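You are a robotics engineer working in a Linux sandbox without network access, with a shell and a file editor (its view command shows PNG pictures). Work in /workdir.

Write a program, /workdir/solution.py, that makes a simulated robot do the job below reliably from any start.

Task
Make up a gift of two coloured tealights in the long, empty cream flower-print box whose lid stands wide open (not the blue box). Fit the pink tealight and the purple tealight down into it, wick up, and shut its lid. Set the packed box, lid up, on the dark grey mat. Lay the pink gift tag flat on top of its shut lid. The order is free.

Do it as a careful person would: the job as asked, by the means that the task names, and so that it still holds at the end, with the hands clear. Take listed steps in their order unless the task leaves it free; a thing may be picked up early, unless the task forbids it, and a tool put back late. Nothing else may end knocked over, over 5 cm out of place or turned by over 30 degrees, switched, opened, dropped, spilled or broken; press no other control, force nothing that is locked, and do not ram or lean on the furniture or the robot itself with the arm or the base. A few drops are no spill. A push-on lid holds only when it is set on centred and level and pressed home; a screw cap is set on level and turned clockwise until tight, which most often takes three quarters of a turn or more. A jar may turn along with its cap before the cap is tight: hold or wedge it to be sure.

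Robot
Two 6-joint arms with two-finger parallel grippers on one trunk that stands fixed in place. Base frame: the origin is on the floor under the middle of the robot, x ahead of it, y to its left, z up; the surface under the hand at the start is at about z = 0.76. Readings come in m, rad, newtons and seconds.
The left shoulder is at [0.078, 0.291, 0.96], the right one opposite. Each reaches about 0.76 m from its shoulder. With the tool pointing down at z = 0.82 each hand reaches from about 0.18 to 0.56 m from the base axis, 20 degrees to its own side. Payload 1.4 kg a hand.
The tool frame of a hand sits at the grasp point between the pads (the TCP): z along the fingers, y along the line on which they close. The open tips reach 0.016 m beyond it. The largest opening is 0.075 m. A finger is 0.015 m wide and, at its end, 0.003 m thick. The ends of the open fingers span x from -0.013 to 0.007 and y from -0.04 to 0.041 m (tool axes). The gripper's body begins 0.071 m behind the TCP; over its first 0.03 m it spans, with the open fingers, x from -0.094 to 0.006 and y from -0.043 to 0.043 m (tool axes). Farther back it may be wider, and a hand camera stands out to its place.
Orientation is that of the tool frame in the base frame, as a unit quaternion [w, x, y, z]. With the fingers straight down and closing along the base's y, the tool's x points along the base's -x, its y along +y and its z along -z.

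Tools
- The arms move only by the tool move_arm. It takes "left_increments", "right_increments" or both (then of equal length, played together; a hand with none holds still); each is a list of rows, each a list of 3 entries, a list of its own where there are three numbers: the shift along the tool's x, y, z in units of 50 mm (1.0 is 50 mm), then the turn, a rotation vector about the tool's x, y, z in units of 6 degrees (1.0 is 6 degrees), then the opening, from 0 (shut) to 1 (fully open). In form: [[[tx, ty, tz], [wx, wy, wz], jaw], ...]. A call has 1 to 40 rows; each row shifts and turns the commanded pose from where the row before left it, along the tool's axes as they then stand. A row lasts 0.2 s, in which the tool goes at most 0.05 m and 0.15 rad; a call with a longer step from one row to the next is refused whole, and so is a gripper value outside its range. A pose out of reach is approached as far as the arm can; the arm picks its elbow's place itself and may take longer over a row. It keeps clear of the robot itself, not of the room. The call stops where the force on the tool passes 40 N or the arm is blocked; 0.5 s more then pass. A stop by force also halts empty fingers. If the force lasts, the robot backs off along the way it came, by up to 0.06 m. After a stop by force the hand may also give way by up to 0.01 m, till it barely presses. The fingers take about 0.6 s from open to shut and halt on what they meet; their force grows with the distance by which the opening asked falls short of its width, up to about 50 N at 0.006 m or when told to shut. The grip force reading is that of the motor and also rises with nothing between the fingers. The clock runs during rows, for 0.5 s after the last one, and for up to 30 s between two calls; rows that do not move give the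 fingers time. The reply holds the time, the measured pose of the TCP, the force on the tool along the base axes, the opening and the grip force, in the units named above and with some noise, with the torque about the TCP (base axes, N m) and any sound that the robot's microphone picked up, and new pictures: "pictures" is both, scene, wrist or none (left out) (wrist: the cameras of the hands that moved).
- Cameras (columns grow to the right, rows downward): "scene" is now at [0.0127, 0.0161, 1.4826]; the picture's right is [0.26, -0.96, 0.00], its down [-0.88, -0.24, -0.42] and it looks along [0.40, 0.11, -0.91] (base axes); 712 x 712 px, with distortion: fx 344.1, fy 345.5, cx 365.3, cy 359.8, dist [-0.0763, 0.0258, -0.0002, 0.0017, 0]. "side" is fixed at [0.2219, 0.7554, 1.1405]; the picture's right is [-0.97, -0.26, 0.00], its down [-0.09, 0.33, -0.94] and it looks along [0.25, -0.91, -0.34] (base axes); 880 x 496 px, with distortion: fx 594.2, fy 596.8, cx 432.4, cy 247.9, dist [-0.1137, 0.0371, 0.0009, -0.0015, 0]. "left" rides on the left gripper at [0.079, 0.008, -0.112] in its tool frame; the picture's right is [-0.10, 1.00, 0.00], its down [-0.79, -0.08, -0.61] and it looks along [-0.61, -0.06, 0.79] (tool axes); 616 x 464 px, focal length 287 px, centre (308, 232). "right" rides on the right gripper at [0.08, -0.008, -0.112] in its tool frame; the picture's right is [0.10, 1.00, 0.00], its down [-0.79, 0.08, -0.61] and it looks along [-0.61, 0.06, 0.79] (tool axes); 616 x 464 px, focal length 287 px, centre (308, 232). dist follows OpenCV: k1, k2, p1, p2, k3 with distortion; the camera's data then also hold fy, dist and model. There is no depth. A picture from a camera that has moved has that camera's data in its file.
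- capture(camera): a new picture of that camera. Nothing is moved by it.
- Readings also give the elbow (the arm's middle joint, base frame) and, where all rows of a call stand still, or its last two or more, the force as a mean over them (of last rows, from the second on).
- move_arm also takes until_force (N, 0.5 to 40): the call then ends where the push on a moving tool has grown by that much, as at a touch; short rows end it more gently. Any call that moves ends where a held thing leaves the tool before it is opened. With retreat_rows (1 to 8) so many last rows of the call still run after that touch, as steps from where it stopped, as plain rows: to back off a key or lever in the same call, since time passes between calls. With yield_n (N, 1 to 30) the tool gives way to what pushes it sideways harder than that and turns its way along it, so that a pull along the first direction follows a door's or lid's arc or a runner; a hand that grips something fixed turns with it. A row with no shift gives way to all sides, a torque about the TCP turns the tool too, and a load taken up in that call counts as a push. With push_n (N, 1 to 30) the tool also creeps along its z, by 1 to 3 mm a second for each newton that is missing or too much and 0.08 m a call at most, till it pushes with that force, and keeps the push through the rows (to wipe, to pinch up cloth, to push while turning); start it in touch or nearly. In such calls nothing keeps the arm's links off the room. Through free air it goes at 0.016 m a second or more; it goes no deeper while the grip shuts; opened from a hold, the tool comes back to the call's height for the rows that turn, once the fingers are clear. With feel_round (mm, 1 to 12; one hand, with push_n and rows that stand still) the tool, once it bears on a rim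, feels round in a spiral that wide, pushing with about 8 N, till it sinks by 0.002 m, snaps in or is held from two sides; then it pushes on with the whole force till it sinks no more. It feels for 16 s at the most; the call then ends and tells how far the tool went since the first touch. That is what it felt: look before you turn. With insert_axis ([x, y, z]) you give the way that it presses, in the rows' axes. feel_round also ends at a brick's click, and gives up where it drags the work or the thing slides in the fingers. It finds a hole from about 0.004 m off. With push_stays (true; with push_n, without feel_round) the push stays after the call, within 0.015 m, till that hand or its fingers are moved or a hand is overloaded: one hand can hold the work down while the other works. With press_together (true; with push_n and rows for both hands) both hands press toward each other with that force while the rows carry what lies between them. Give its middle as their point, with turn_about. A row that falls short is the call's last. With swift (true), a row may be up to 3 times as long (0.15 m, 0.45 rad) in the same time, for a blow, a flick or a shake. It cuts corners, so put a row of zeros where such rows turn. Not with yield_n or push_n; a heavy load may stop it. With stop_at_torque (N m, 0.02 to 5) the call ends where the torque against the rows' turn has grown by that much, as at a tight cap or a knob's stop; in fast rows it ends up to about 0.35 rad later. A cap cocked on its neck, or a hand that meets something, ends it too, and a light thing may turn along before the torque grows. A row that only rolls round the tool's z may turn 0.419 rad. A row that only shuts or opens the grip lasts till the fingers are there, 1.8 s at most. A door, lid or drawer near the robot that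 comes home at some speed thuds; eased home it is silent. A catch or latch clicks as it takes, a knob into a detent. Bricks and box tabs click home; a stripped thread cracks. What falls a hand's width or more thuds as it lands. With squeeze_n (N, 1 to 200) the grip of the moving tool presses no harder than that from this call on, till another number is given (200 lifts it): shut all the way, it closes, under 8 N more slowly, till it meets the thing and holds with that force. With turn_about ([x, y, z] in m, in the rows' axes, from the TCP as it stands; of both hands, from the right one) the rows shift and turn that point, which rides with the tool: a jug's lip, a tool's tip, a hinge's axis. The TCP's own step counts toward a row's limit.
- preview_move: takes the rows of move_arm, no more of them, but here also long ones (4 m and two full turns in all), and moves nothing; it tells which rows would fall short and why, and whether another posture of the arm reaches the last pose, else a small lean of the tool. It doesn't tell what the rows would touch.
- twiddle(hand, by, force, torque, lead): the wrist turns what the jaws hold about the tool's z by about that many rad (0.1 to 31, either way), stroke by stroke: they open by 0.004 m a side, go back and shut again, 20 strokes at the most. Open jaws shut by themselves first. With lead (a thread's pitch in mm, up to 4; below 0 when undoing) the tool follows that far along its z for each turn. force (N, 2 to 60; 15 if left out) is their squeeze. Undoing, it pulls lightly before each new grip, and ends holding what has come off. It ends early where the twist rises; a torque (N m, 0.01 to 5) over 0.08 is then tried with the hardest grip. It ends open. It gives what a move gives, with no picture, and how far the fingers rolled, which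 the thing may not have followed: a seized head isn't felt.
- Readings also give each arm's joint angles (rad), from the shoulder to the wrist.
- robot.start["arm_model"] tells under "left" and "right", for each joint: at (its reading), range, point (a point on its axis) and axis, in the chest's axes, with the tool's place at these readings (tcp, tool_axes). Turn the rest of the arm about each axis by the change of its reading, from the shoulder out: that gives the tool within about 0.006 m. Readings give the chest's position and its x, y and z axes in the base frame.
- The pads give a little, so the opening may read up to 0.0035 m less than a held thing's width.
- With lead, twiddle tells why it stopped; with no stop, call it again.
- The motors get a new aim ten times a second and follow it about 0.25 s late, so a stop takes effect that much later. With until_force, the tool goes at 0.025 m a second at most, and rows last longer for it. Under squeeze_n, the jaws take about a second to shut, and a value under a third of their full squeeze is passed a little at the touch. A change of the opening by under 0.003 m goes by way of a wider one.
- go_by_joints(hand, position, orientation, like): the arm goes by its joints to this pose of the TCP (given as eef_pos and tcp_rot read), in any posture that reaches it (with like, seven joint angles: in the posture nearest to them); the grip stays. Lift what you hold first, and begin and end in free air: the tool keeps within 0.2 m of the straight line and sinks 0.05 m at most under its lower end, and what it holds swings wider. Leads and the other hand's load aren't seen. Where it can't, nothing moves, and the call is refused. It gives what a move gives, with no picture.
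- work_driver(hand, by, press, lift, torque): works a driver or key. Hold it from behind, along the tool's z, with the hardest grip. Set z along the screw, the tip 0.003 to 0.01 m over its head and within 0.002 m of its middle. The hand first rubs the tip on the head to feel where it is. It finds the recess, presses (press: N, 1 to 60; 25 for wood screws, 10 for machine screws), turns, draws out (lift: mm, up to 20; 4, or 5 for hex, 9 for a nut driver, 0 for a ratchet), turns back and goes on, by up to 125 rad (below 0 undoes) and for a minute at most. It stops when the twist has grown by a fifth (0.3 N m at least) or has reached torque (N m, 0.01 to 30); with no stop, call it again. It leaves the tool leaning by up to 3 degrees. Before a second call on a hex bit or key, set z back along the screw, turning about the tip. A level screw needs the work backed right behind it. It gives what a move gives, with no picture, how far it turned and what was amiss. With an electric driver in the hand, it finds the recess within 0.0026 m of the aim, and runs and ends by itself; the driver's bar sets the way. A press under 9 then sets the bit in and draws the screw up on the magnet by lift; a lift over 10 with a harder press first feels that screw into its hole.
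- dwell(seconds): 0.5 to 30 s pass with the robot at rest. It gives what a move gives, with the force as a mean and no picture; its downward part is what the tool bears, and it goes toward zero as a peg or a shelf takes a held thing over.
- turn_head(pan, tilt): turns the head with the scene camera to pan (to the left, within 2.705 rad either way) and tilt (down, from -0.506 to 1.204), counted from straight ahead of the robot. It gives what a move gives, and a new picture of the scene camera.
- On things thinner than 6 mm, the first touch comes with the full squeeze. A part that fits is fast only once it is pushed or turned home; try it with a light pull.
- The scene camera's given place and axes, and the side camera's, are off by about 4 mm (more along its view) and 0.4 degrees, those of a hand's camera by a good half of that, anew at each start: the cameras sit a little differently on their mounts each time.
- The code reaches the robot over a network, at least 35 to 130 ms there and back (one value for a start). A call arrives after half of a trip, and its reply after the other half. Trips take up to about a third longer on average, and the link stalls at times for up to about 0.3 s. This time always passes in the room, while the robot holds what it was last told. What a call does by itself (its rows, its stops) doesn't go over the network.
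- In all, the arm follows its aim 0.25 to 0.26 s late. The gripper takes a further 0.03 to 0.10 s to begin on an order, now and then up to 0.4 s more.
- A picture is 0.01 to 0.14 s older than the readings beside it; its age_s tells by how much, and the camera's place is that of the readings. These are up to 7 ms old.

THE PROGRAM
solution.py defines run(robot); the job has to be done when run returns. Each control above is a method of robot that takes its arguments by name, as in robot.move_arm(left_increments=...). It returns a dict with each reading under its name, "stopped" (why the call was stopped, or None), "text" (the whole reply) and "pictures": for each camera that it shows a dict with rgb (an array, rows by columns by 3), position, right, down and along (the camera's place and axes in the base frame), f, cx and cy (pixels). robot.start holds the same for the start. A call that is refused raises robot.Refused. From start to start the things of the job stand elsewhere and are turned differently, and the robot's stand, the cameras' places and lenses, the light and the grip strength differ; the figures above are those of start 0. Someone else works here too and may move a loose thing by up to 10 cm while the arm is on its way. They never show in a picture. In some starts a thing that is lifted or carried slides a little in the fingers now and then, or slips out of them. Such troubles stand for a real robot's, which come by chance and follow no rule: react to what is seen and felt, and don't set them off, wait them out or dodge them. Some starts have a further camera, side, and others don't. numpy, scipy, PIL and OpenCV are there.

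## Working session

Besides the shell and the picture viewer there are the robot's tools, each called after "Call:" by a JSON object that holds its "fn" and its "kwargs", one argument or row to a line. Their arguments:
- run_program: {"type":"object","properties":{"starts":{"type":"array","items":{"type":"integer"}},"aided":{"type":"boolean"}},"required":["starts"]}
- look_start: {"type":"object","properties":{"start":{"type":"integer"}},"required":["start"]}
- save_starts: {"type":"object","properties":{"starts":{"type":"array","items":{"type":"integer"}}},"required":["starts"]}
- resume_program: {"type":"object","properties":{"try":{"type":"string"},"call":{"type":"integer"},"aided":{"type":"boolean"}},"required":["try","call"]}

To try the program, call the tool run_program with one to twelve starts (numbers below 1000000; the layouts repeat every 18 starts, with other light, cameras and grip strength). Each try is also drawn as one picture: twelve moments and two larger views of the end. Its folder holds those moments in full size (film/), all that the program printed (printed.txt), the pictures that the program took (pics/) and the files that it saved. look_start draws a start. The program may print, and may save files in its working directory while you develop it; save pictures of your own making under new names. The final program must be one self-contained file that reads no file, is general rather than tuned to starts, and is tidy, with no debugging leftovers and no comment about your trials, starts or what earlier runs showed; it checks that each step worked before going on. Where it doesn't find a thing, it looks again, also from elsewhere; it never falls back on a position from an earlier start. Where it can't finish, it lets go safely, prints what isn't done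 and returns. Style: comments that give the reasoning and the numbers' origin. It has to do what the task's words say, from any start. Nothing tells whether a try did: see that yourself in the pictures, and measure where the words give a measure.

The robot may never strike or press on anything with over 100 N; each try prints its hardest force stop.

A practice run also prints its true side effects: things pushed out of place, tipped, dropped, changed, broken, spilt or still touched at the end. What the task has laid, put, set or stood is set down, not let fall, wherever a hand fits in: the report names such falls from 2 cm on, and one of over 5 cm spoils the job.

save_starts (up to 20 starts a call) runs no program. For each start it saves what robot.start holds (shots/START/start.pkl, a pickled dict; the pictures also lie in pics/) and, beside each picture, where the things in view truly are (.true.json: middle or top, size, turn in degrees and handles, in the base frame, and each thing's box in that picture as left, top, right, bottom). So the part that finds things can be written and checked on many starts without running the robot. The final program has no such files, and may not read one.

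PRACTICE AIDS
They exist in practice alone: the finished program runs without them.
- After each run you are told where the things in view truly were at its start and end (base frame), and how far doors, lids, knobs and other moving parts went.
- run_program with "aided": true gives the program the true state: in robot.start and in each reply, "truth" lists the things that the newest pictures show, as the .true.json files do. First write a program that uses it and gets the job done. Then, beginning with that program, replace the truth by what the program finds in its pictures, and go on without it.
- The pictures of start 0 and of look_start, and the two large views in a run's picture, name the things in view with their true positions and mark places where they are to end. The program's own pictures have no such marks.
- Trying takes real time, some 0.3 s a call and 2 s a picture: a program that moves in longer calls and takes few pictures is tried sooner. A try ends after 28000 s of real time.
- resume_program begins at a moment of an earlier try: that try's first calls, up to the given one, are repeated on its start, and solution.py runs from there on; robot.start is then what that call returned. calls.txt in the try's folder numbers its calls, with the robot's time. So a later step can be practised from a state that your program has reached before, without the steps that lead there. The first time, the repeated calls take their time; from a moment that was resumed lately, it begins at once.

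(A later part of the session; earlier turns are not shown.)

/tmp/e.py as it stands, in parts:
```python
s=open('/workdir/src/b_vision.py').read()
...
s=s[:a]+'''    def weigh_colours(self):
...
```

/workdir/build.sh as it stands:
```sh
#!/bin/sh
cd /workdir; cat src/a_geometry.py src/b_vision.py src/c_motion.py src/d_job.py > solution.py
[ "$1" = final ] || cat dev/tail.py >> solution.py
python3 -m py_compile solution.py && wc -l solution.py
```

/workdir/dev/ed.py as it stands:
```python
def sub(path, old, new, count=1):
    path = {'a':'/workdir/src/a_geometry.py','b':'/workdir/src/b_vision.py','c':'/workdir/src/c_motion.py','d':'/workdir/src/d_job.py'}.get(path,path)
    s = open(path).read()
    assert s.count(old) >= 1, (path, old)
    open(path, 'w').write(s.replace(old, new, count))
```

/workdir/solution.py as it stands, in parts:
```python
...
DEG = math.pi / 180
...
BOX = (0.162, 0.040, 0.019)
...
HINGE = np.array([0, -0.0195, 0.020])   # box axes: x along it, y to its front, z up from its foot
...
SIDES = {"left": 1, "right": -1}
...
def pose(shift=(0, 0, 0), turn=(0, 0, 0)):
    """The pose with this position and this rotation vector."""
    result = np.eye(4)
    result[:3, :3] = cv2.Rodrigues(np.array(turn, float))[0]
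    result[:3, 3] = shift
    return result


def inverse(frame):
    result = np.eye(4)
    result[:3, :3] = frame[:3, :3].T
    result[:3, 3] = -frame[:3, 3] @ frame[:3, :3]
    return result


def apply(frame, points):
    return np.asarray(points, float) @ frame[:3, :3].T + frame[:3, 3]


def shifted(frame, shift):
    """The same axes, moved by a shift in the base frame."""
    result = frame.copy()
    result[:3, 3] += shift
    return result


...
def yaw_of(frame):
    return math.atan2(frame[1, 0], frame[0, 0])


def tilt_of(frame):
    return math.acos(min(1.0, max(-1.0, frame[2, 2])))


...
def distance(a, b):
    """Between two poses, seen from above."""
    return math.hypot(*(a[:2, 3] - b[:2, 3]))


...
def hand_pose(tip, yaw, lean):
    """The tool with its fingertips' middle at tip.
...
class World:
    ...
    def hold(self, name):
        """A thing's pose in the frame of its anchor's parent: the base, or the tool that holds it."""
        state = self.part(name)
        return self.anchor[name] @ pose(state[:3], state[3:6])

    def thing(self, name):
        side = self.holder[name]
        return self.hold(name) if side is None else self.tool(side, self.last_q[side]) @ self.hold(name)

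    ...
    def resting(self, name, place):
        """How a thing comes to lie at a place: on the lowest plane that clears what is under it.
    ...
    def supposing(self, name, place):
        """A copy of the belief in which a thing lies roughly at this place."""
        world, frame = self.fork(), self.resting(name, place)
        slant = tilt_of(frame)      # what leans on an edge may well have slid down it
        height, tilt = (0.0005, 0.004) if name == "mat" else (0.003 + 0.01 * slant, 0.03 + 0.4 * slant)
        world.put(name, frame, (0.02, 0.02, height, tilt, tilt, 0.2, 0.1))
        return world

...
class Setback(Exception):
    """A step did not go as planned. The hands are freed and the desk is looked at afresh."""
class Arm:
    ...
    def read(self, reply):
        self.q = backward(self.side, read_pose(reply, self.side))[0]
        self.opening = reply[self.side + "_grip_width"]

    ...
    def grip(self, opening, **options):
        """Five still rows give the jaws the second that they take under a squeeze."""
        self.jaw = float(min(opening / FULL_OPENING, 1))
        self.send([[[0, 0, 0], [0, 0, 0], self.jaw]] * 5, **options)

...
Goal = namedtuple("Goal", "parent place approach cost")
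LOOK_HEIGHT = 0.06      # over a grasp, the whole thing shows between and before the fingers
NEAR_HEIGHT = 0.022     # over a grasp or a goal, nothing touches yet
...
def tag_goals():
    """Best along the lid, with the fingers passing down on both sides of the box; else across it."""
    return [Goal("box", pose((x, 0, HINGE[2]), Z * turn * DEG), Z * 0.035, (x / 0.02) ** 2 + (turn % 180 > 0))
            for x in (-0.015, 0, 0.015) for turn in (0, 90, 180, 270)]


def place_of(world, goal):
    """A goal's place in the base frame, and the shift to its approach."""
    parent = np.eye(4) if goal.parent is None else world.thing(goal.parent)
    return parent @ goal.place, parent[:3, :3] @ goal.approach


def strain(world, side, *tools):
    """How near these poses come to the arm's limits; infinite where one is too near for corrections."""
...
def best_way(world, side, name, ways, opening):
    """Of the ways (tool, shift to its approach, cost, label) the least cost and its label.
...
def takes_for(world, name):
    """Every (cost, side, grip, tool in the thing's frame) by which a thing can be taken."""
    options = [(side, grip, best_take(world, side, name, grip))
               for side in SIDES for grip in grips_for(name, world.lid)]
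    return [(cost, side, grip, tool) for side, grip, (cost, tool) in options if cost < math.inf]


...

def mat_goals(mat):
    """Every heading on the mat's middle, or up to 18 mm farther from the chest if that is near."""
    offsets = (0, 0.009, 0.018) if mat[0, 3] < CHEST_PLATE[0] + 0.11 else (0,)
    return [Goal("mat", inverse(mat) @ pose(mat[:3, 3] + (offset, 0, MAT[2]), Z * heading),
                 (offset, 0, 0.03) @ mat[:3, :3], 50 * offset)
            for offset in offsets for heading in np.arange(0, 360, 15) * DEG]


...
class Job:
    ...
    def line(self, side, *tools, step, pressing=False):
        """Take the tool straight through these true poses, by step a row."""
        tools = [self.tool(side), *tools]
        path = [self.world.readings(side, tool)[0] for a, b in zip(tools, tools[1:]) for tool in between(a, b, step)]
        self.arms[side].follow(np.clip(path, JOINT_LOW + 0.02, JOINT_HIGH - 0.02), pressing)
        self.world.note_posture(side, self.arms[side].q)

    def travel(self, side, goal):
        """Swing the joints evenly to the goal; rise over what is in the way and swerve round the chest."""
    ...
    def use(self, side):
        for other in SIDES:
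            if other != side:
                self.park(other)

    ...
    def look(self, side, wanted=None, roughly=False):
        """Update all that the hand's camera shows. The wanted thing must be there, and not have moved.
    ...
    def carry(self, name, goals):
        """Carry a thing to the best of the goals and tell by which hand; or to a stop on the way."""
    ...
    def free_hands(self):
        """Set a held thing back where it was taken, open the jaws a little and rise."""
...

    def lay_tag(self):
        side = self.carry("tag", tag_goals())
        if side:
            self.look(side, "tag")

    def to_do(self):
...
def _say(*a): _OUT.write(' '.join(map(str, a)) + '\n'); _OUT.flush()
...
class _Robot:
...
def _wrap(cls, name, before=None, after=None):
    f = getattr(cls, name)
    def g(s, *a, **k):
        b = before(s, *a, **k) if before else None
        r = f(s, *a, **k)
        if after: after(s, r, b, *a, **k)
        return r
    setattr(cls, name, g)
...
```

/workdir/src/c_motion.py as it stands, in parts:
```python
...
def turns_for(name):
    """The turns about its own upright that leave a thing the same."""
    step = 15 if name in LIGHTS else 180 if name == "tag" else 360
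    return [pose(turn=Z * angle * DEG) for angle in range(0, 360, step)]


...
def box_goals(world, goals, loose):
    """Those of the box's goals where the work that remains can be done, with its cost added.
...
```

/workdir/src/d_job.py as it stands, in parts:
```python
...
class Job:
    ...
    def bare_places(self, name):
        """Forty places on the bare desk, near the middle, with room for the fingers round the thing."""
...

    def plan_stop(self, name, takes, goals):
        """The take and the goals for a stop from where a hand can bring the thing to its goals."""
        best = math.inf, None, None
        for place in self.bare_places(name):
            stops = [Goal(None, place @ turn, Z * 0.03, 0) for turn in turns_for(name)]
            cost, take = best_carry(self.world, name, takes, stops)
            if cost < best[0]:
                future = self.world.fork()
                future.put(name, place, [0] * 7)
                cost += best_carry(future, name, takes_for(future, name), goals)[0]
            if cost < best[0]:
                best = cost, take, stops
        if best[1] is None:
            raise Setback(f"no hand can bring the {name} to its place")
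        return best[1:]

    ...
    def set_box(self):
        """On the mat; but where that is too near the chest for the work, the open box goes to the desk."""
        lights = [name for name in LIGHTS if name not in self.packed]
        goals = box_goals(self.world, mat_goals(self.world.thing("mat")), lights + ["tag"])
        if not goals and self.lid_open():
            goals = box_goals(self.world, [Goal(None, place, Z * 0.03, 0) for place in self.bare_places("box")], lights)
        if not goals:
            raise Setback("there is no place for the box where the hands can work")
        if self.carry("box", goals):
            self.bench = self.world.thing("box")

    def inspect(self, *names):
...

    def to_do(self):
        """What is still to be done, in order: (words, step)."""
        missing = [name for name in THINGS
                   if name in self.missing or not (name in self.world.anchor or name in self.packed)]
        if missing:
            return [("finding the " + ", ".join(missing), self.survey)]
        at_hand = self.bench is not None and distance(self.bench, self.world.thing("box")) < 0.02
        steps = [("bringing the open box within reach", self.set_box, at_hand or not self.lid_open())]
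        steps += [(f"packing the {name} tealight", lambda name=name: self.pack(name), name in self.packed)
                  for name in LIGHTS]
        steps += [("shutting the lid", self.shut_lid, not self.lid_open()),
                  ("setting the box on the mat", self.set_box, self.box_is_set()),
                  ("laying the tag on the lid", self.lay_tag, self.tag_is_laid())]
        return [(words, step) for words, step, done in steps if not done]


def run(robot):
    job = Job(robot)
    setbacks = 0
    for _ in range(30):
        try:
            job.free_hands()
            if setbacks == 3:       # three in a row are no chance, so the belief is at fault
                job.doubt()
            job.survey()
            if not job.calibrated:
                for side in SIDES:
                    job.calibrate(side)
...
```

```bash
cd /workdir && python3 - <<'E'
exec(open('/workdir/dev/ed.py').read())
sub('c','''def mat_goals(mat):''','''def best_draw(world):
    """The side, the tool's turn and the least shift from the box after which the tag can be gripped."""
    tag, box = world.thing("tag"), world.thing("box")
    x, y, _ = apply(inverse(box), tag[:3, 3])
    away = yaw_of(box) + math.atan2(y, x - np.clip(x, -BOX[0] / 2, BOX[0] / 2))
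    for length, turn in itertools.product((0.04, 0.06, 0.08, 0.1), (0, 45, -45)):
        shift = apply(pose(turn=Z * (away + turn * DEG)), X * length)
        future = world.supposing("tag", shifted(tag, shift))
        if tilt_of(future.thing("tag")) < 5 * DEG and takes_for(future, "tag"):
            tools = [hand_pose((0, 0, 0), yaw * DEG, lean * DEG) for yaw in range(0, 360, 30) for lean in (0, 15)]
            ways = [(shifted(tool, tag[:3, 3]), shift, tilt_of(tool @ pose(turn=X * math.pi)), tool) for tool in tools]
            cost, tool, side = min(((*best_way(world, side, "tag", ways, 0), side) for side in SIDES),
                                   key=lambda option: option[0])
            if tool is not None:
                return side, tool, shift
    raise Setback("the tag cannot be drawn clear of the box")


def mat_goals(mat):''')
sub('d','''    def lay_tag(self):
        side = self.carry("tag", tag_goals())
        if side:
            self.look(side, "tag")
''','''    def draw_tag_clear(self):
        """The shut fingertips press 3 mm into the tag's middle, some 3 N, and follow it down as it slides."""
        side, tool, shift = best_draw(self.world)
        self.use(side)
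        self.arms[side].jaw = 0.0
        self.travel(side, shifted(tool, self.world.thing("tag")[:3, 3] + Z * LOOK_HEIGHT))
        self.look(side, "tag")
        tag = self.world.thing("tag")
        places = [tag] + [self.world.resting("tag", shifted(tag, shift * t)) for t in np.linspace(0.1, 1, 10)]
        self.line(side, shifted(tool, tag[:3, 3] + Z * NEAR_HEIGHT), step=0.01)
        self.line(side, *(shifted(tool, place[:3, 3] - Z * 0.003) for place in places), step=0.004, pressing=True)
        self.world = self.world.supposing("tag", places[-1])
        self.line(side, shifted(self.tool(side), Z * 0.04), step=0.01)

    def lay_tag(self):
        """A tag that has slipped out may lean on the box, or lie too near it for the fingers."""
        if tilt_of(self.world.thing("tag")) > 15 * DEG or not takes_for(self.world, "tag"):
            self.draw_tag_clear()
        elif side := self.carry("tag", tag_goals()):
            self.look(side, "tag")
''')
E
cat > dev/x_drop.py <<'E'

# my own faults, to try the recovery: (along, across, turn) from the goal in the box's frame
_MODES = [(0, 0.028, 0), (0, -0.045, 90), (0.01, 0.05, 0), (0, -0.035, 45), (0.105, 0, 0), (0, -0.024, 0), (0.03, 0.04, -30), (-0.095, 0.02, 20)]
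_put = Job.put; _F = {}
_wrap(Job, 'draw_tag_clear', lambda s: _say(f"== draw tilt {tilt_of(s.world.thing('tag'))/DEG:.0f} call {_ST['n']}"))
def _faulty(s, side, name, goals):
    if name != 'tag' or goals[0].parent is None: return _put(s, side, name, goals)
    if 'plan' not in _F:
        k = int(s.world.thing('mat')[0, 3] * 1e5) % 8; _F['plan'] = (_MODES * 2)[k:k + 4]
    while _F['plan']:
        x, y, a = _F['plan'].pop(0)
        gs = [Goal('box', pose((x, y, HINGE[2]), Z * (a + t) * DEG), Z * 0.035, 0) for t in (0, 180)]
        gs = [(strain(s.world, side, T), T) for g in gs for T in [shifted(*place_of(s.world, g)) @ inverse(s.world.hold(name))]]
        c, T = min(gs, key=lambda g: g[0])
        if c == math.inf: continue
        _say('PRINT FAULT', name, x, y, a)
        s.travel(side, T); arm = s.arms[side]
        arm.grip(arm.opening + 0.014); arm.grip(0); arm.lost = True
        s.free_hands()
        raise Setback('dropped on purpose')
    return _put(s, side, name, goals)
Job.put = _faulty
E
./build.sh; cat dev/x_drop.py >> solution.py; python3 -V
```

```text
1712 solution.py
Python 3.13.15
```

Call:
{"fn": "run_program", "kwargs": {
  "starts": [5,7,9],
  "aided": true
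}}

```text
start 5: the program ran to its end; ended at 622 s after 203 calls; force stops 0; side effects: none; picture: runs/040_start5/film.png
truly, at the start (base frame, m): tealight middle [0.505, -0.063, 0.772], turned -91.0 degrees; flowered gift box top [0.535, 0.055, 0.766], turned 99.0 degrees; tealight middle [0.564, 0.304, 0.767], turned 171.0 degrees; flowered gift box lid middle [0.505, 0.05, 0.805], turned to 120.2 degrees (shut 0.0, open 135.0); flowered gift box middle [0.535, 0.055, 0.774], turned 99.0 degrees; piercing mat top [0.288, 0.065, 0.769], turned 13.0 degrees; chipboard tag middle [0.259, -0.065, 0.761], turned 104.0 degrees; piercing mat middle [0.288, 0.065, 0.764], turned 17.0 degrees; bone folder middle [0.579, -0.107, 0.768], turned -148.0 degrees; ball stylus middle [0.609, -0.132, 0.77], turned -164.0 degrees; grid pad middle [0.62, 0.002, 0.762], turned -90.0 degrees; ribbon middle [0.6, 0.137, 0.771], its own corners [[0.57, 0.152, 0.776], [0.57, 0.152, 0.767], [0.581, 0.107, 0.767], [0.58, 0.107, 0.776]], 13% lying open; peach ribbon spool middle [0.602, 0.137, 0.771], turned -90.0 degrees; chipboard tag middle [0.515, 0.4, 0.761], turned -82.0 degrees; paper piercer middle [0.632, 0.034, 0.77], turned -64.0 degrees; tape runner middle [0.685, -0.178, 0.773], turned 6.0 degrees
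truly, at the end (base frame, m): tealight middle [0.304, 0.02, 0.777], turned -81.0 degrees; flowered gift box top [0.284, 0.044, 0.77], turned -50.0 degrees; tealight middle [0.264, 0.07, 0.777], turned -149.0 degrees; flowered gift box lid middle [0.282, 0.043, 0.788], turned to -0.0 degrees (shut 0.0, open 135.0); flowered gift box middle [0.284, 0.044, 0.778], turned -50.0 degrees; piercing mat top [0.274, 0.045, 0.769], turned 12.0 degrees; chipboard tag middle [0.247, -0.003, 0.77], turned 129.0 degrees; powdered tag middle [0.505, -0.625, 0.761], turned -85.0 degrees
truly, parts that move: flowered gift box lid turns from 0 (shut) to 135 (open) degrees: 120.2 at the start, -0 to 129.4 on the way, -0 at the end
Looking afresh: the pink is not where it was
Looking afresh: dropped on purpose
Looking afresh: the left arm stopped: it fell short
Looking afresh: the left arm stopped: it fell short
Looking afresh: the right arm stopped: it fell short
Looking afresh: the tag cannot be drawn clear of the box
Looking afresh: the tag cannot be drawn clear of the box
Looking afresh: the tag cannot be drawn clear of the box
Looking afresh: the tag cannot be drawn clear of the box
Not done: laying the tag on the lid

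start 7: the program ran to its end; ended at 922 s after 302 calls; force stops 0; side effects: none; picture: runs/040_start7/film.png
truly, at the start (base frame, m): tealight middle [0.505, -0.065, 0.772], turned 175.0 degrees; flowered gift box top [0.485, 0.055, 0.766], turned 99.0 degrees; tealight middle [0.5, 0.253, 0.767], turned 160.0 degrees; flowered gift box lid middle [0.455, 0.05, 0.805], turned to 120.2 degrees (shut 0.0, open 135.0); flowered gift box middle [0.485, 0.055, 0.774], turned 99.0 degrees; piercing mat top [0.299, 0.052, 0.769], turned -159.0 degrees; chipboard tag middle [0.249, -0.162, 0.761], turned 99.0 degrees; piercing mat middle [0.299, 0.052, 0.764], turned -155.0 degrees; peach paper sheet middle [0.495, -0.4, 0.76], its own corners [[0.417, -0.298, 0.761], [0.425, -0.508, 0.76], [0.573, -0.502, 0.76], [0.565, -0.292, 0.76]], 100% lying open; powdered tag middle [0.455, -0.625, 0.761], turned -85.0 degrees; ribbon middle [0.55, 0.137, 0.771], its own corners [[0.52, 0.152, 0.776], [0.52, 0.152, 0.767], [0.531, 0.107, 0.767], [0.53, 0.107, 0.776]], 13% lying open; peach ribbon spool middle [0.552, 0.137, 0.771], turned -90.0 degrees; rubber stamp middle [0.63, -0.44, 0.773], turned -80.0 degrees; glue stick middle [0.64, -0.53, 0.808], turned -90.0 degrees; ink pad lid middle [0.64, -0.34, 0.773], turned -90.0 degrees; grid pad middle [0.57, 0.002, 0.762], turned -90.0 degrees
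truly, at the end (base frame, m): tealight middle [0.266, 0.074, 0.777], turned 174.0 degrees; flowered gift box top [0.293, 0.021, 0.77], turned -62.0 degrees; tealight middle [0.283, 0.042, 0.777], turned -164.0 degrees; flowered gift box lid middle [0.291, 0.019, 0.788], turned to -0.0 degrees (shut 0.0, open 135.0); flowered gift box middle [0.293, 0.021, 0.778], turned -62.0 degrees; piercing mat top [0.31, 0.044, 0.769], turned -156.0 degrees; chipboard tag middle [0.331, 0.056, 0.77], turned 117.0 degrees; powdered tag middle [0.455, -0.625, 0.761], turned -85.0 degrees; score board middle [0.5, 0.604, 0.767], turned -90.0 degrees; chipboard tag middle [0.465, 0.4, 0.761], turned -82.0 degrees; peach paper sheet middle [0.495, -0.4, 0.76], its own corners [[0.417, -0.298, 0.761], [0.425, -0.508, 0.76], [0.573, -0.502, 0.76], [0.565, -0.292, 0.76]], 100% lying open
truly, parts that move: flowered gift box lid turns from 0 (shut) to 135 (open) degrees: 120.2 at the start, -0 to 135 on the way, -0 at the end
Looking afresh: dropped on purpose
Looking afresh: dropped on purpose
Looking afresh: the left arm stopped: it fell short
Looking afresh: the left arm stopped: it fell short
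Looking afresh: dropped on purpose
Looking afresh: the tag cannot be drawn clear of the box
Looking afresh: the left arm stopped: it fell short
Looking afresh: the right arm stopped: it fell short
Looking afresh: the tag cannot be drawn clear of the box
Looking afresh: the tag cannot be drawn clear of the box
Looking afresh: the tag cannot be drawn clear of the box
Looking afresh: the tag cannot be drawn clear of the box
Looking afresh: the tag cannot be drawn clear of the box
Not done: laying the tag on the lid

start 9: the program ran to its end; ended at 623 s after 216 calls; force stops 0; side effects: none; picture: runs/040_start9/film.png
truly, at the start (base frame, m): tealight middle [0.551, -0.133, 0.772], turned -30.0 degrees; flowered gift box top [0.558, -0.012, 0.766], turned 90.0 degrees; tealight middle [0.496, 0.157, 0.767], turned 58.0 degrees; flowered gift box lid middle [0.528, -0.012, 0.805], turned to 120.9 degrees (shut 0.0, open 135.0); flowered gift box middle [0.558, -0.012, 0.774], turned 90.0 degrees; piercing mat top [0.383, -0.039, 0.769], turned -90.0 degrees; chipboard tag middle [0.422, -0.205, 0.761], turned 17.0 degrees; piercing mat middle [0.383, -0.039, 0.764], turned -86.0 degrees; bone folder middle [0.629, -0.157, 0.768], turned -148.0 degrees; ball stylus middle [0.659, -0.182, 0.77], turned -164.0 degrees; ribbon middle [0.65, 0.087, 0.771], its own corners [[0.62, 0.102, 0.776], [0.62, 0.102, 0.767], [0.631, 0.057, 0.767], [0.63, 0.057, 0.776]], 13% lying open; peach ribbon spool middle [0.652, 0.087, 0.771], turned -90.0 degrees; chipboard tag middle [0.565, 0.35, 0.761], turned -82.0 degrees; peach paper sheet middle [0.595, -0.45, 0.76], its own corners [[0.517, -0.348, 0.761], [0.525, -0.558, 0.76], [0.673, -0.552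, 0.76], [0.665, -0.343, 0.76]], 100% lying open; grid pad middle [0.67, -0.048, 0.762], turned -90.0 degrees; paper piercer middle [0.682, -0.016, 0.77], turned -64.0 degrees
truly, at the end (base frame, m): tealight middle [0.403, -0.023, 0.777], turned -121.0 degrees; flowered gift box top [0.377, -0.037, 0.77], turned -151.0 degrees; tealight middle [0.348, -0.054, 0.777], turned 19.0 degrees; flowered gift box lid middle [0.376, -0.035, 0.788], turned to -0.0 degrees (shut 0.0, open 135.0); flowered gift box middle [0.377, -0.037, 0.778], turned -151.0 degrees; piercing mat top [0.377, -0.031, 0.769], turned -91.0 degrees; chipboard tag middle [0.372, -0.038, 0.79], turned 29.0 degrees
truly, parts that move: flowered gift box lid turns from 0 (shut) to 135 (open) degrees: 120.9 at the start, -0 to 135 on the way, -0 at the end
Looking afresh: dropped on purpose
Looking afresh: dropped on purpose
Looking afresh: dropped on purpose
The gift is made up.
```

```bash
cd /workdir; for s in 5; do sed -n '/FAULT tag/,$p' runs/040_start$s/out.txt | grep -v "fingers\|fit .* \(mat\|box\) " | cut -c1-190 | head -60; done
```

```text
PRINT FAULT tag 0 0.028 0
   114 line l to [272.   44.9 840.6] err [ 2.3 -0.8 -0.4] rot [-0.2 -0.4 -0. ] f [2.9, -4.4, -1.4] w 0.049
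   115 grip (0.063,) -> 0.0629 moved [-0.5 -0.1 -0.1] f [-0.1, -0.1, -0.6]
   116 grip (0,) -> 0.0008 moved [0.  0.  0.1] f [-1.7, 1.3, 0.6]
   117 grip (0,) -> 0.0008 moved [ 0.1 -0.1  0. ] f [-0.3, 0.8, -0.3]
   118 grip (0.0128,) -> 0.0129 moved [0.2 0.2 0. ] f [0.0, 0.0, -0.2]
PRINT Looking afresh: dropped on purpose
== survey [] call 118 t=325
   119 line l to [152.3 553.7 976. ] err [-0.8 -0.2  0.8] rot [ 0.2 -0.1  0.4] f [0.1, -3.1, -3.7] w 0.0129
      fit 120 scene tag 1.00/44 s2 d [-3.4  0.6  4.1] at [270.3  45.7 787.6] tilt 35.4 yaw -48.6 truth-est [  0.7  -2.7 -18.6] tilt 35
== lay_tag [] call 120 t=332
== draw tilt 35 call 120
   121 line l to [270.3  45.7 863.6] err [-3.7  0.7  1.2] rot [-0.1  0.5 -0.1] f [-2.1, 2.5, -0.4] w 0.0
      fit 122 left tag 0.97/33 s1 d [ 1.7  0.3 -4.8] at [271.9  46.  782.8] tilt 33.1 yaw -47.4 truth-est [ -0.9  -3.  -13.8] tilt 35
   123 line l to [271.9  46.  820.8] err [ 2.3 -4.  -0.2] rot [-0.2 -0.  -0.2] f [-1.1, -0.3, 1.9] w 0.0
   124 line l to [242.6  18.8 782.1] err [5.8 4.9 4.1] rot [ 0.4 -1.  -0.1] f [-1.3, 3.5, 2.5] w 0.0
   125 line l to [248.4  23.7 826.2] err [-0.1  1.8 -0.4] rot [ 0.1 -0.1  0.1] f [-0.1, 0.0, -2.0] w 0.0
   126 grip (0.012,) -> 0.0121 moved [ 0.4 -0.6  1.6] f [1.2, -0.7, -1.8]
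== survey [] call 126 t=350
   127 line l to [152.3 553.7 976. ] err [ 1.7  1.7 -2.2] rot [-0.2 -0.3  0.2] f [0.7, -0.3, -1.4] w 0.0121
      search box 0.50@0.292,0.069 0.48@0.299,0.074 0.44@0.304,0.056
      fit 128 scene tag 0.00/44 s0 d [0. 0. 0.] at [242.6  18.8 769.1] tilt 0.0 yaw -47.4 truth-est [26.4 23.2 -0.1] tilt 32 BAD
      search tag 0.98@0.277,0.044 0.61@0.262,0.059 0.58@0.301,0.040
      fit 128 scene tag 1.00/44 s2 d [-3.1  1.2  4.6] at [268.3  44.6 787.6] tilt 32.9 yaw 132.1 truth-est [  0.7  -2.6 -18.6] tilt 32
      fit 128 scene tag 0.00/44 s0 d [0. 0. 0.] at [242.6  18.8 769. ] tilt 0.0 yaw -47.4 truth-est [26.4 23.2 -0. ] tilt 32 BAD
== lay_tag [] call 128 t=358
== draw tilt 33 call 128
   129 line l to [268.3  44.6 863.6] err [-5.6  0.1  0.3] rot [ 0.2  0.3 -0.3] f [-2.9, 2.5, -0.6] w 0.0
      fit 130 left tag 1.00/33 s2 d [ 2.5  0.3 -6.8] at [270.8  44.9 780.8] tilt 29.5 yaw 132.4 truth-est [ -1.8  -2.9 -11.8] tilt 32
   131 line l to [270.8  44.9 818.8] err [ 1.3 -0.3 -0.7] rot [-0.3 -0.2 -0.3] f [-0.4, -1.0, 1.7] w 0.0
   132 line l to [267.6 -35.  779.1] err [ 2.8 -0.5  1.8] rot [ 0.3 -0.5  0.2] f [-1.0, 3.5, 0.8] w 0.0
   133 line l to [270.5 -35.5 820.9] err [-0.7 -0.8 -2.5] rot [0.5 0.1 0. ] f [-0.4, -0.6, -2.8] w 0.0
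   134 grip (0.012,) -> 0.012 moved [ 0. -0.  0.] f [0.7, -0.4, -2.5]
== survey [] call 134 t=379
   135 line l to [152.3 553.7 976. ] err [ 0.9 -3.1 -0.4] rot [-0.2  0.1  0.3] f [1.2, 1.1, -0.2] w 0.012
      search mat 0.52@0.288,0.065 0.31@0.282,0.084 0.30@0.369,0.114
      search box 0.50@0.304,0.077 0.50@0.298,0.065 0.47@0.310,0.051
      fit 136 scene tag 0.00/44 s0 d [0. 0. 0.] at [267.6 -35.  766.1] tilt 4.6 yaw 132.4 truth-est [ 3.4 69.   2.9] tilt 28 BAD
      search tag 0.99@0.280,0.037 0.60@0.262,0.056 0.57@0.293,0.022
      fit 136 scene tag 1.00/44 s1 d [-2.8  1.1  2.4] at [270.6  37.2 784.5] tilt 27.0 yaw 128.9 truth-est [  0.4  -3.2 -15.5] tilt 28
      fit 136 scene tag 0.00/44 s0 d [0. 0. 0.] at [267.6 -35.  766.3] tilt 4.6 yaw 132.4 truth-est [ 3.4 69.   2.7] tilt 28 BAD
== lay_tag [] call 136 t=387
== draw tilt 27 call 136
   137 line l to [270.6  37.2 860.5] err [ 0.4 -2.   3.5] rot [-0.5 -0.2  0.1] f [-2.3, 3.9, 0.1] w 0.0
      fit 138 left tag 1.00/33 s4 d [ 2.2  0.1 -5.1] at [272.8  37.3 779.4] tilt 24.4 yaw 130.4 truth-est [ -1.8  -3.3 -10.4] tilt 28
   139 line l to [272.8  37.3 817.4] err [-1.7  0.5  0.4] rot [0.3 0.1 0. ] f [-1.5, 1.0, 1.8] w 0.0
PRINT Looking afresh: the left arm stopped: it fell short
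   142 grip (0.012,) -> 0.0119 moved [1.4 1.1 0.5] f [0.2, 1.0, -0.1]
== survey [] call 142 t=407
   143 line l to [152.3 553.7 976. ] err [ 0.5 -1.2  1.5] rot [-0.1 -0.   0.1] f [2.9, 3.0, 0.0] w 0.0119
      search mat 0.51@0.280,0.055 0.29@0.283,0.075 0.29@0.364,0.103
      search box 0.55@0.298,0.068 0.53@0.289,0.057 0.50@0.301,0.042
      fit 144 scene tag 0.13/39 s0 d [-0.1  0.   0.2] at [272.7  37.3 779.6] tilt 24.6 yaw 130.4 truth-est [-10.7 -12.3 -10.6] tilt 27 BAD
      search tag 1.00@0.265,0.027 0.58@0.247,0.048 0.57@0.277,0.010
      fit 144 scene tag 0.98/44 s1 d [-3.4  1.1  2. ] at [261.5  27.8 782. ] tilt 25.0 yaw 129.2 truth-est [  0.5  -2.8 -13. ] tilt 27
      fit 144 scene tag 0.30/44 s1 d [-3.  -4.6  1.3] at [269.8  32.7 786.4] tilt 31.7 yaw 126.6 truth-est [ -7.8  -7.7 -17.4] tilt 27 BAD
== lay_tag [] call 144 t=415
== draw tilt 25 call 144
   145 line l to [261.5  27.8 858. ] err [-0.8  1.6 -2.6] rot [-0.2  0.5 -0.1] f [-0.8, 2.1, 0.6] w 0.0
      fit 146 left tag 1.00/32 s2 d [-0.1 -0.4  2. ] at [261.4  27.4 783.9] tilt 28.2 yaw 130.6 truth-est [  0.6  -2.4 -14.9] tilt 27
```

```bash
cd /workdir && for s in 7 9; do echo "### $s"; sed -n '/FAULT tag/,$p' runs/040_start$s/out.txt | grep -A9 "== draw\|FAULT" | grep "FAULT\|== draw\|line\|PRINT\|fit .* tag" | cut -c1-170 | head -60; done
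```

```text
### 7
PRINT FAULT tag 0 -0.035 45
   109 line r to [320.4  79.1 839.9] err [ 0.6 -0.4  1.5] rot [ 0.  -0.   0.1] f [0.0, -0.8, 1.4] w 0.0491
PRINT Looking afresh: dropped on purpose
   114 line r to [ 152.3 -553.7  976. ] err [ 1.2 -1.5  0.7] rot [-0.3  0.3  0.5] f [1.3, -3.5, 0.9] w 0.0122
== draw tilt 19 call 115
   116 line l to [322.   79.2 859.1] err [ 1.  -1.   3.4] rot [-0.3 -0.2 -0.4] f [-3.9, 3.2, -0.6] w 0.0
      fit 117 left tag 0.97/34 s3 d [-0.2  0.   0.4] at [321.8  79.3 783.5] tilt 21.1 yaw -2.5 truth-est [  0.2   2.7 -20.5] tilt 22
   118 line l to [321.8  79.3 821.5] err [-0.2 -0.7 -0.4] rot [-0.  -0.3  0.4] f [0.8, -0.2, 1.8] w 0.0
   119 line l to [378.3 135.9 779.1] err [ 0.   0.8 -0.1] rot [-0.1  0.2  0.2] f [-4.2, 2.7, 0.7] w 0.0
   120 line l to [378.3 136.7 819. ] err [-1.   1.4 -1.2] rot [0.1 0.1 0. ] f [-0.6, -0.8, -2.3] w 0.0
== draw tilt 17 call 123
   124 line l to [332.3  89.8 854.7] err [ 0.7 -2.   2.8] rot [-0.3  0.  -0.2] f [0.6, -0.2, -0.1] w 0.0001
      fit 125 left tag 0.97/34 s2 d [ 0.7  0.3 -1.4] at [333.   90.1 777.3] tilt 21.2 yaw 178.6 truth-est [ -0.    3.9 -17.3] tilt 20
   126 line l to [333.   90.1 815.3] err [-0.2 -0.6  0.2] rot [-0.3 -0.3 -0.1] f [1.0, -0.9, 0.2] w 0.0001
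   127 line l to [333.1 150.1 775.5] err [ 1.  -0.6  2.2] rot [-0.5 -0.6  0.4] f [2.3, -2.4, -0.3] w 0.0001
   128 line l to [334.1 149.5 817.7] err [-0.7  1.6 -1.7] rot [0.2 0.1 0. ] f [0.1, 0.2, -3.0] w 0.0001
PRINT FAULT tag 0.105 0 0
   142 line l to [221.2 127.7 839.2] err [-1.2  0.6  0.7] rot [-0.3 -0.5  0.6] f [2.5, -2.1, -0.4] w 0.0493
PRINT Looking afresh: dropped on purpose
   147 line l to [152.3 553.7 976. ] err [-1.  -1.3  2.9] rot [ 0.9 -0.3  0.5] f [-0.8, -4.3, -2.0] w 0.0126
== draw tilt 23 call 148
   149 line l to [219.4 129.  854.1] err [ 0.8 -0.4  4.4] rot [-1.  -0.3 -0.2] f [1.5, -0.6, 0.9] w 0.0
      fit 150 left tag 1.00/34 s1 d [ 0.   0.2 -1.1] at [219.5 129.1 777. ] tilt 22.4 yaw -45.4 truth-est [ -0.5   2.9 -17. ] tilt 22
   151 line l to [219.5 129.1 815. ] err [-1.8 -0.9 -1. ] rot [0.1 0.5 0.1] f [0.5, -1.2, 1.8] w 0.0
PRINT Looking afresh: the left arm stopped: it fell short
   155 line l to [152.3 553.7 976. ] err [-0.7 -0.6  3.5] rot [ 0.7 -0.4  0.1] f [-0.4, -2.9, -1.2] w 0.0118
== draw tilt 19 call 157
   158 line l to [228.8 136.7 855.2] err [-1.5  0.6 -0.9] rot [-0.4  0.6 -0.1] f [1.7, -0.7, 0.7] w 0.0002
      fit 159 left tag 1.00/31 s1 d [ 1.1  0.9 -3.9] at [229.8 137.6 775.2] tilt 19.2 yaw 147.5 truth-est [ -0.8   2.4 -17.2] tilt 19
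   160 line l to [229.8 137.6 813.2] err [-0.8 -1.4  0.4] rot [-0.4  0.1 -0.1] f [0.2, 1.0, 2.5] w 0.0002
PRINT Looking afresh: the left arm stopped: it fell short
   164 line l to [152.3 553.7 976. ] err [-0.4 -1.2  4.7] rot [ 0.7 -0.2 -0.2] f [-1.6, -5.1, -2.1] w 0.0123
== draw tilt 19 call 184
   185 line l to [226.7 137.3 849.6] err [-1.1 -0.5 -0.5] rot [-0.2  0.2  0.1] f [0.9, -0.1, 1.9] w 0.0
      fit 186 left tag 1.00/32 s1 d [-0.1  0.2 -0.1] at [226.7 137.4 773.5] tilt 18.7 yaw 148.9 truth-est [ -1.7   2.6 -16.5] tilt 20
   187 line l to [226.7 137.4 811.5] err [-2.   0.1  0.3] rot [ 0.1  0.4 -0. ] f [0.7, -0.4, 1.8] w 0.0
   188 line l to [203.6 170.  775.5] err [ 4.9 -5.1  2.9] rot [-1.5 -1.6 -0.3] f [-1.3, -1.5, 2.2] w 0.0
   189 line l to [208.4 164.9 818.4] err [ 1.3  0.4 -0. ] rot [ 0.  -0.1 -0. ] f [2.5, -1.4, -2.7] w 0.0
PRINT FAULT tag 0 -0.024 0
   202 line l to [309.   36.9 841.1] err [-0.6  1.6  1.1] rot [ 0.3 -0.4  0. ] f [-3.3, 3.4, -0.3] w 0.049
PRINT Looking afresh: dropped on purpose
   207 line l to [152.3 553.7 976. ] err [-1.1 -4.4 -4.2] rot [-0.8  0.5  0. ] f [-0.1, -1.0, -1.4] w 0.0127
== draw tilt 32 call 208
   209 line l to [312.7  41.6 863.4] err [0.9 0.4 0.1] rot [ 0.1 -0.2 -0.1] f [-1.7, 1.8, 0.2] w 0.0002
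      fit 210 left tag 1.00/31 s3 d [ 0.1  0.3 -1.3] at [313.3  41.5 786.2] tilt 33.0 yaw -63.2 truth-est [ -0.3   2.5 -17.2] tilt 35
   211 line l to [313.3  41.5 824.2] err [-0.2  1.4 -0.1] rot [ 0.3 -0.1  0.2] f [1.1, -0.9, 1.6] w 0.0002
   212 line l to [349.6  58.1 782. ] err [-3.2  0.5  4.4] rot [-0.4  1.   0.4] f [-5.3, 2.9, 3.7] w 0.0002
   213 line l to [346.4  58.6 826.4] err [ 0.9  1.1 -2.2] rot [ 0.1  0.2 -0.4] f [-0.3, -0.7, -1.7] w 0.0002
== draw tilt 28 call 220
   221 line l to [317.9  43.6 860.2] err [-0.9  0.2 -0.9] rot [ 0.2 -0.1  0.1] f [-2.1, 3.1, -0.3] w 0.0004
      fit 222 left tag 0.94/32 s6 d [-4.5 -0.4  4.7] at [313.5  43.  788.9] tilt 30.4 yaw 116.7 truth-est [  3.5   2.  -19.9] tilt 31
   223 line l to [313.5  43.  826.9] err [0.4 1.5 0.1] rot [ 0.1 -0.3 -0. ] f [-0.6, -0.3, 0.5] w 0.0004
   224 line l to [349.9  59.7 782.1] err [-4.3 -0.4  4.3] rot [0.  1.2 0.3] f [-5.9, 1.8, 2.8] w 0.0003
   225 line l to [345.6  59.3 826.4] err [ 1.8  2.5 -3.2] rot [0.3 0.1 0.1] f [0.2, -1.2, -2.6] w 0.0004
== draw tilt 27 call 228
   229 line l to [316.7  43.  860.7] err [ 0.8  1.3 -0.4] rot [ 0.1 -0.  -0. ] f [-2.5, 3.0, 0.6] w 0.0
      fit 230 left tag 0.91/32 s6 d [-2.4 -0.   3.8] at [314.3  42.8 788.5] tilt 29.2 yaw 116.9 truth-est [  3.7   3.2 -19.5] tilt 29
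   231 line l to [314.3  42.8 826.5] err [1.7 0.8 1.1] rot [ 0.2  0.1 -0. ] f [-1.0, 0.9, 1.4] w 0.0
   232 line l to [350.6  59.4 782. ] err [-3.7 -1.9  4. ] rot [-0.3  0.6  0. ] f [-7.7, 3.9, 3.0] w 0.0
   233 line l to [347.   57.5 826.1] err [ 1.8  0.5 -2.6] rot [0.2 0.1 0. ] f [0.4, 0.5, -2.1] w 0.0
### 9
PRINT FAULT tag 0.03 0.04 -30
   104 line r to [382.5  12.2 842.1] err [ 2.  -1.3  3.7] rot [ 0.1 -0.3 -0. ] f [-7.4, -6.2, -0.8] w 0.0493
PRINT Looking afresh: dropped on purpose
   109 line r to [ 152.3 -553.7  976. ] err [ 0.  -0.1 -3.8] rot [-0.1 -0.1  0.3] f [2.9, -3.8, 1.3] w 0.0123
PRINT FAULT tag -0.095 0.02 20
   121 line l to [296.4 -50.5 838.4] err [-0.  -1.2  2. ] rot [-0.2 -0.4 -0.2] f [-3.2, 4.4, 0.2] w 0.0493
PRINT Looking afresh: dropped on purpose
   127 line l to [152.3 553.7 976. ] err [-1.4 -0.4 -0.5] rot [-0.  -0.1 -0. ] f [0.9, 3.3, 0.6] w 0.0119
PRINT FAULT tag 0 0.028 0
   139 line l to [379.3  -4.9 840.3] err [ 0.5 -0.5  1.3] rot [-0.1  0.2 -0.5] f [-3.3, 3.6, -0.4] w 0.0496
PRINT Looking afresh: dropped on purpose
   144 line l to [152.3 553.7 976. ] err [-2.6 -0.7  1.9] rot [ 0.2 -0.   0.3] f [1.4, 3.3, 0.9] w 0.0121
== draw tilt 35 call 162
   163 line l to [360.3 -13.5 859.6] err [-2.8 -4.1 -0.7] rot [-0.5  0.  -0.2] f [-7.2, 6.5, -0.6] w 0.0
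      fit 164 left tag 1.00/29 s4 d [ 0.  -0.2 -0. ] at [359.7 -13.6 783.6] tilt 35.0 yaw 31.2 truth-est [  7.3  -3.4 -14.6] tilt 37
   165 line l to [359.7 -13.6 821.6] err [-0.1  1.1  1.2] rot [ 0.1 -0.1  0.1] f [-0.8, -0.8, 2.6] w 0.0
   166 line l to [339.1  20.7 782. ] err [ 5.3 -7.6  5.2] rot [-2.  -1.4 -0.2] f [2.6, -4.2, 0.3] w 0.0
   167 line l to [344.3  13.1 827.2] err [-2.1  3.7 -2.2] rot [ 0.6  0.5 -0.1] f [-0.7, -0.5, -2.2] w 0.0
== draw tilt 30 call 170
   171 line l to [358.1 -12.4 860.9] err [ 0.8 -5.1  1.5] rot [-0.8 -0.2 -0.2] f [-0.5, 0.8, 2.0] w 0.0003
      fit 172 left tag 0.97/30 s4 d [ 1.6  0.1 -4.2] at [359.6 -12.3 780.6] tilt 30.7 yaw 31.0 truth-est [  6.4  -3.7 -11.6] tilt 34
   173 line l to [359.6 -12.3 818.6] err [-0.6  1.8  0.4] rot [0.1 0.  0.4] f [-2.1, 1.2, 1.4] w 0.0003
   174 line l to [318.3  56.2 775.5] err [ 4.2 -2.7  2.5] rot [-1.1 -0.9  0.1] f [0.6, -0.8, 0.1] w 0.0002
   175 line l to [322.5  53.6 818. ] err [-1.2  1.8 -1.2] rot [ 0.3  0.1 -0.1] f [0.1, 0.7, -2.0] w 0.0003
== draw tilt 26 call 178
   179 line l to [355.2  -6.2 858.6] err [-2.1  1.   3.2] rot [-0.7 -0.  -0.1] f [-3.1, 2.4, -0.3] w 0.0
      fit 180 left tag 1.00/32 s5 d [ 1.8 -0.2 -5.1] at [357.   -6.5 777.5] tilt 24.8 yaw 31.2 truth-est [ 6.  -3.5 -8.5] tilt 29
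   181 line l to [357.   -6.5 815.5] err [ 3.  -3.  -0.1] rot [ 0.1 -0.   0.1] f [-0.3, 0.8, 2.0] w 0.0
   182 line l to [315.8  62.1 775.5] err [ 4.7 -6.   2.6] rot [-1.8 -1.2  0.1] f [1.5, -2.5, -0.3] w 0.0
   183 line l to [320.5  56.2 818.1] err [-1.4  2.2 -2.4] rot [ 0.7  0.6 -0. ] f [0.3, -1.2, -2.0] w 0.0
== draw tilt 22 call 186
   187 line l to [351.    0.7 856.1] err [1.8 0.8 0.4] rot [-0.4 -0.  -0. ] f [-4.5, 3.8, -0.4] w 0.0
      fit 188 left tag 1.00/33 s3 d [-1.2 -0.6  2.2] at [349.9   0.1 782.3] tilt 25.1 yaw 30.0 truth-est [  8.1  -3.1 -13.3] tilt 25
   189 line l to [349.9   0.1 820.3] err [1.3 1.5 0.3] rot [ 0.3 -0.2 -0. ] f [0.3, 0.2, 2.9] w 0.0
   190 line l to [308.6  68.6 775.5] err [ 4.  -6.6  2.6] rot [-1.7 -1.1  0.3] f [1.8, -2.5, -0.1] w 0.0
   191 line l to [312.6  62.  818.1] err [-0.3  1.9 -1.4] rot [ 0.3 -0.1  0. ] f [-1.1, 0.4, -2.6] w 0.0
```

```bash
cd /workdir && python3 - <<'E'
import re
exec(open('/workdir/dev/ed.py').read())
s=open('src/c_motion.py').read()
s=s[:s.index('def best_draw(world):')]+s[s.index('def mat_goals(mat):'):]
open('src/c_motion.py','w').write(s)
s=open('src/d_job.py').read()
s=s[:s.index('    def draw_tag_clear(self):')]+'''    def lay_tag(self):
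        """A tag that has slipped out may lean on the box or lie close by it; then the box must make way.

        Over 15 degrees across its width, the lower fingertip rides over the tag's edge.
        """
        tag = self.world.thing("tag")
        by_box = distance(tag, self.world.thing("box")) < 0.14
        if by_box and (abs(tag[2, 1]) > math.sin(15 * DEG) or not takes_for(self.world, "tag")):
            self.set_aside("box")
        elif side := self.carry("tag", tag_goals()):
            self.look(side, "tag")

'''+s[s.index('    def to_do(self):'):]
open('src/d_job.py','w').write(s)
sub('d','''    def plan_stop(self, name, takes, goals):
        """The take and the goals for a stop from where a hand can bring the thing to its goals."""
        best = math.inf, None, None
        for place in self.bare_places(name):
            stops = [Goal(None, place @ turn, Z * 0.03, 0) for turn in turns_for(name)]
''','''    def set_aside(self, name):
        self.carry(name, desk_goals(name, self.bare_places(name)))

    def plan_stop(self, name, takes, goals):
        """The take and the goals for a stop from where a hand can bring the thing to its goals."""
        best = math.inf, None, None
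        for place in self.bare_places(name):
            stops = desk_goals(name, [place])
''')
sub('d','''            goals = box_goals(self.world, [Goal(None, place, Z * 0.03, 0) for place in self.bare_places("box")], lights)
        if not goals:
            raise Setback("there is no place for the box where the hands can work")
        if self.carry("box", goals):
            self.bench = self.world.thing("box")
''','''            goals = box_goals(self.world, desk_goals("box", self.bare_places("box")), lights)
        if not goals and distance(self.world.thing("tag"), self.world.thing("mat")) < 0.12:
            self.set_aside("tag")       # it lies in the box's way
        elif not goals:
            raise Setback("there is no place for the box where the hands can work")
        elif self.carry("box", goals):
            self.bench = self.world.thing("box")
''')
sub('c','''def mat_goals(mat):''','''def desk_goals(name, places):
    return [Goal(None, place @ turn, Z * 0.03, 0) for place in places for turn in turns_for(name)]


def mat_goals(mat):''')
s=open('dev/x_drop.py').read()
s=re.sub(r"_wrap\(Job, 'draw_tag_clear'.*\n","_wrap(Job, 'set_aside', lambda s, n: _say(f'PRINT aside {n}'))\n",s)
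s=s.replace("[k:k + 4]","[k:k + 3]")
open('dev/x_drop.py','w').write(s)
E
sed -i 's/for _ in range(30):/for _ in range(40):/' src/d_job.py
./build.sh; cat dev/x_drop.py >> solution.py; python3 -m py_compile solution.py
```

```text
1694 solution.py
```

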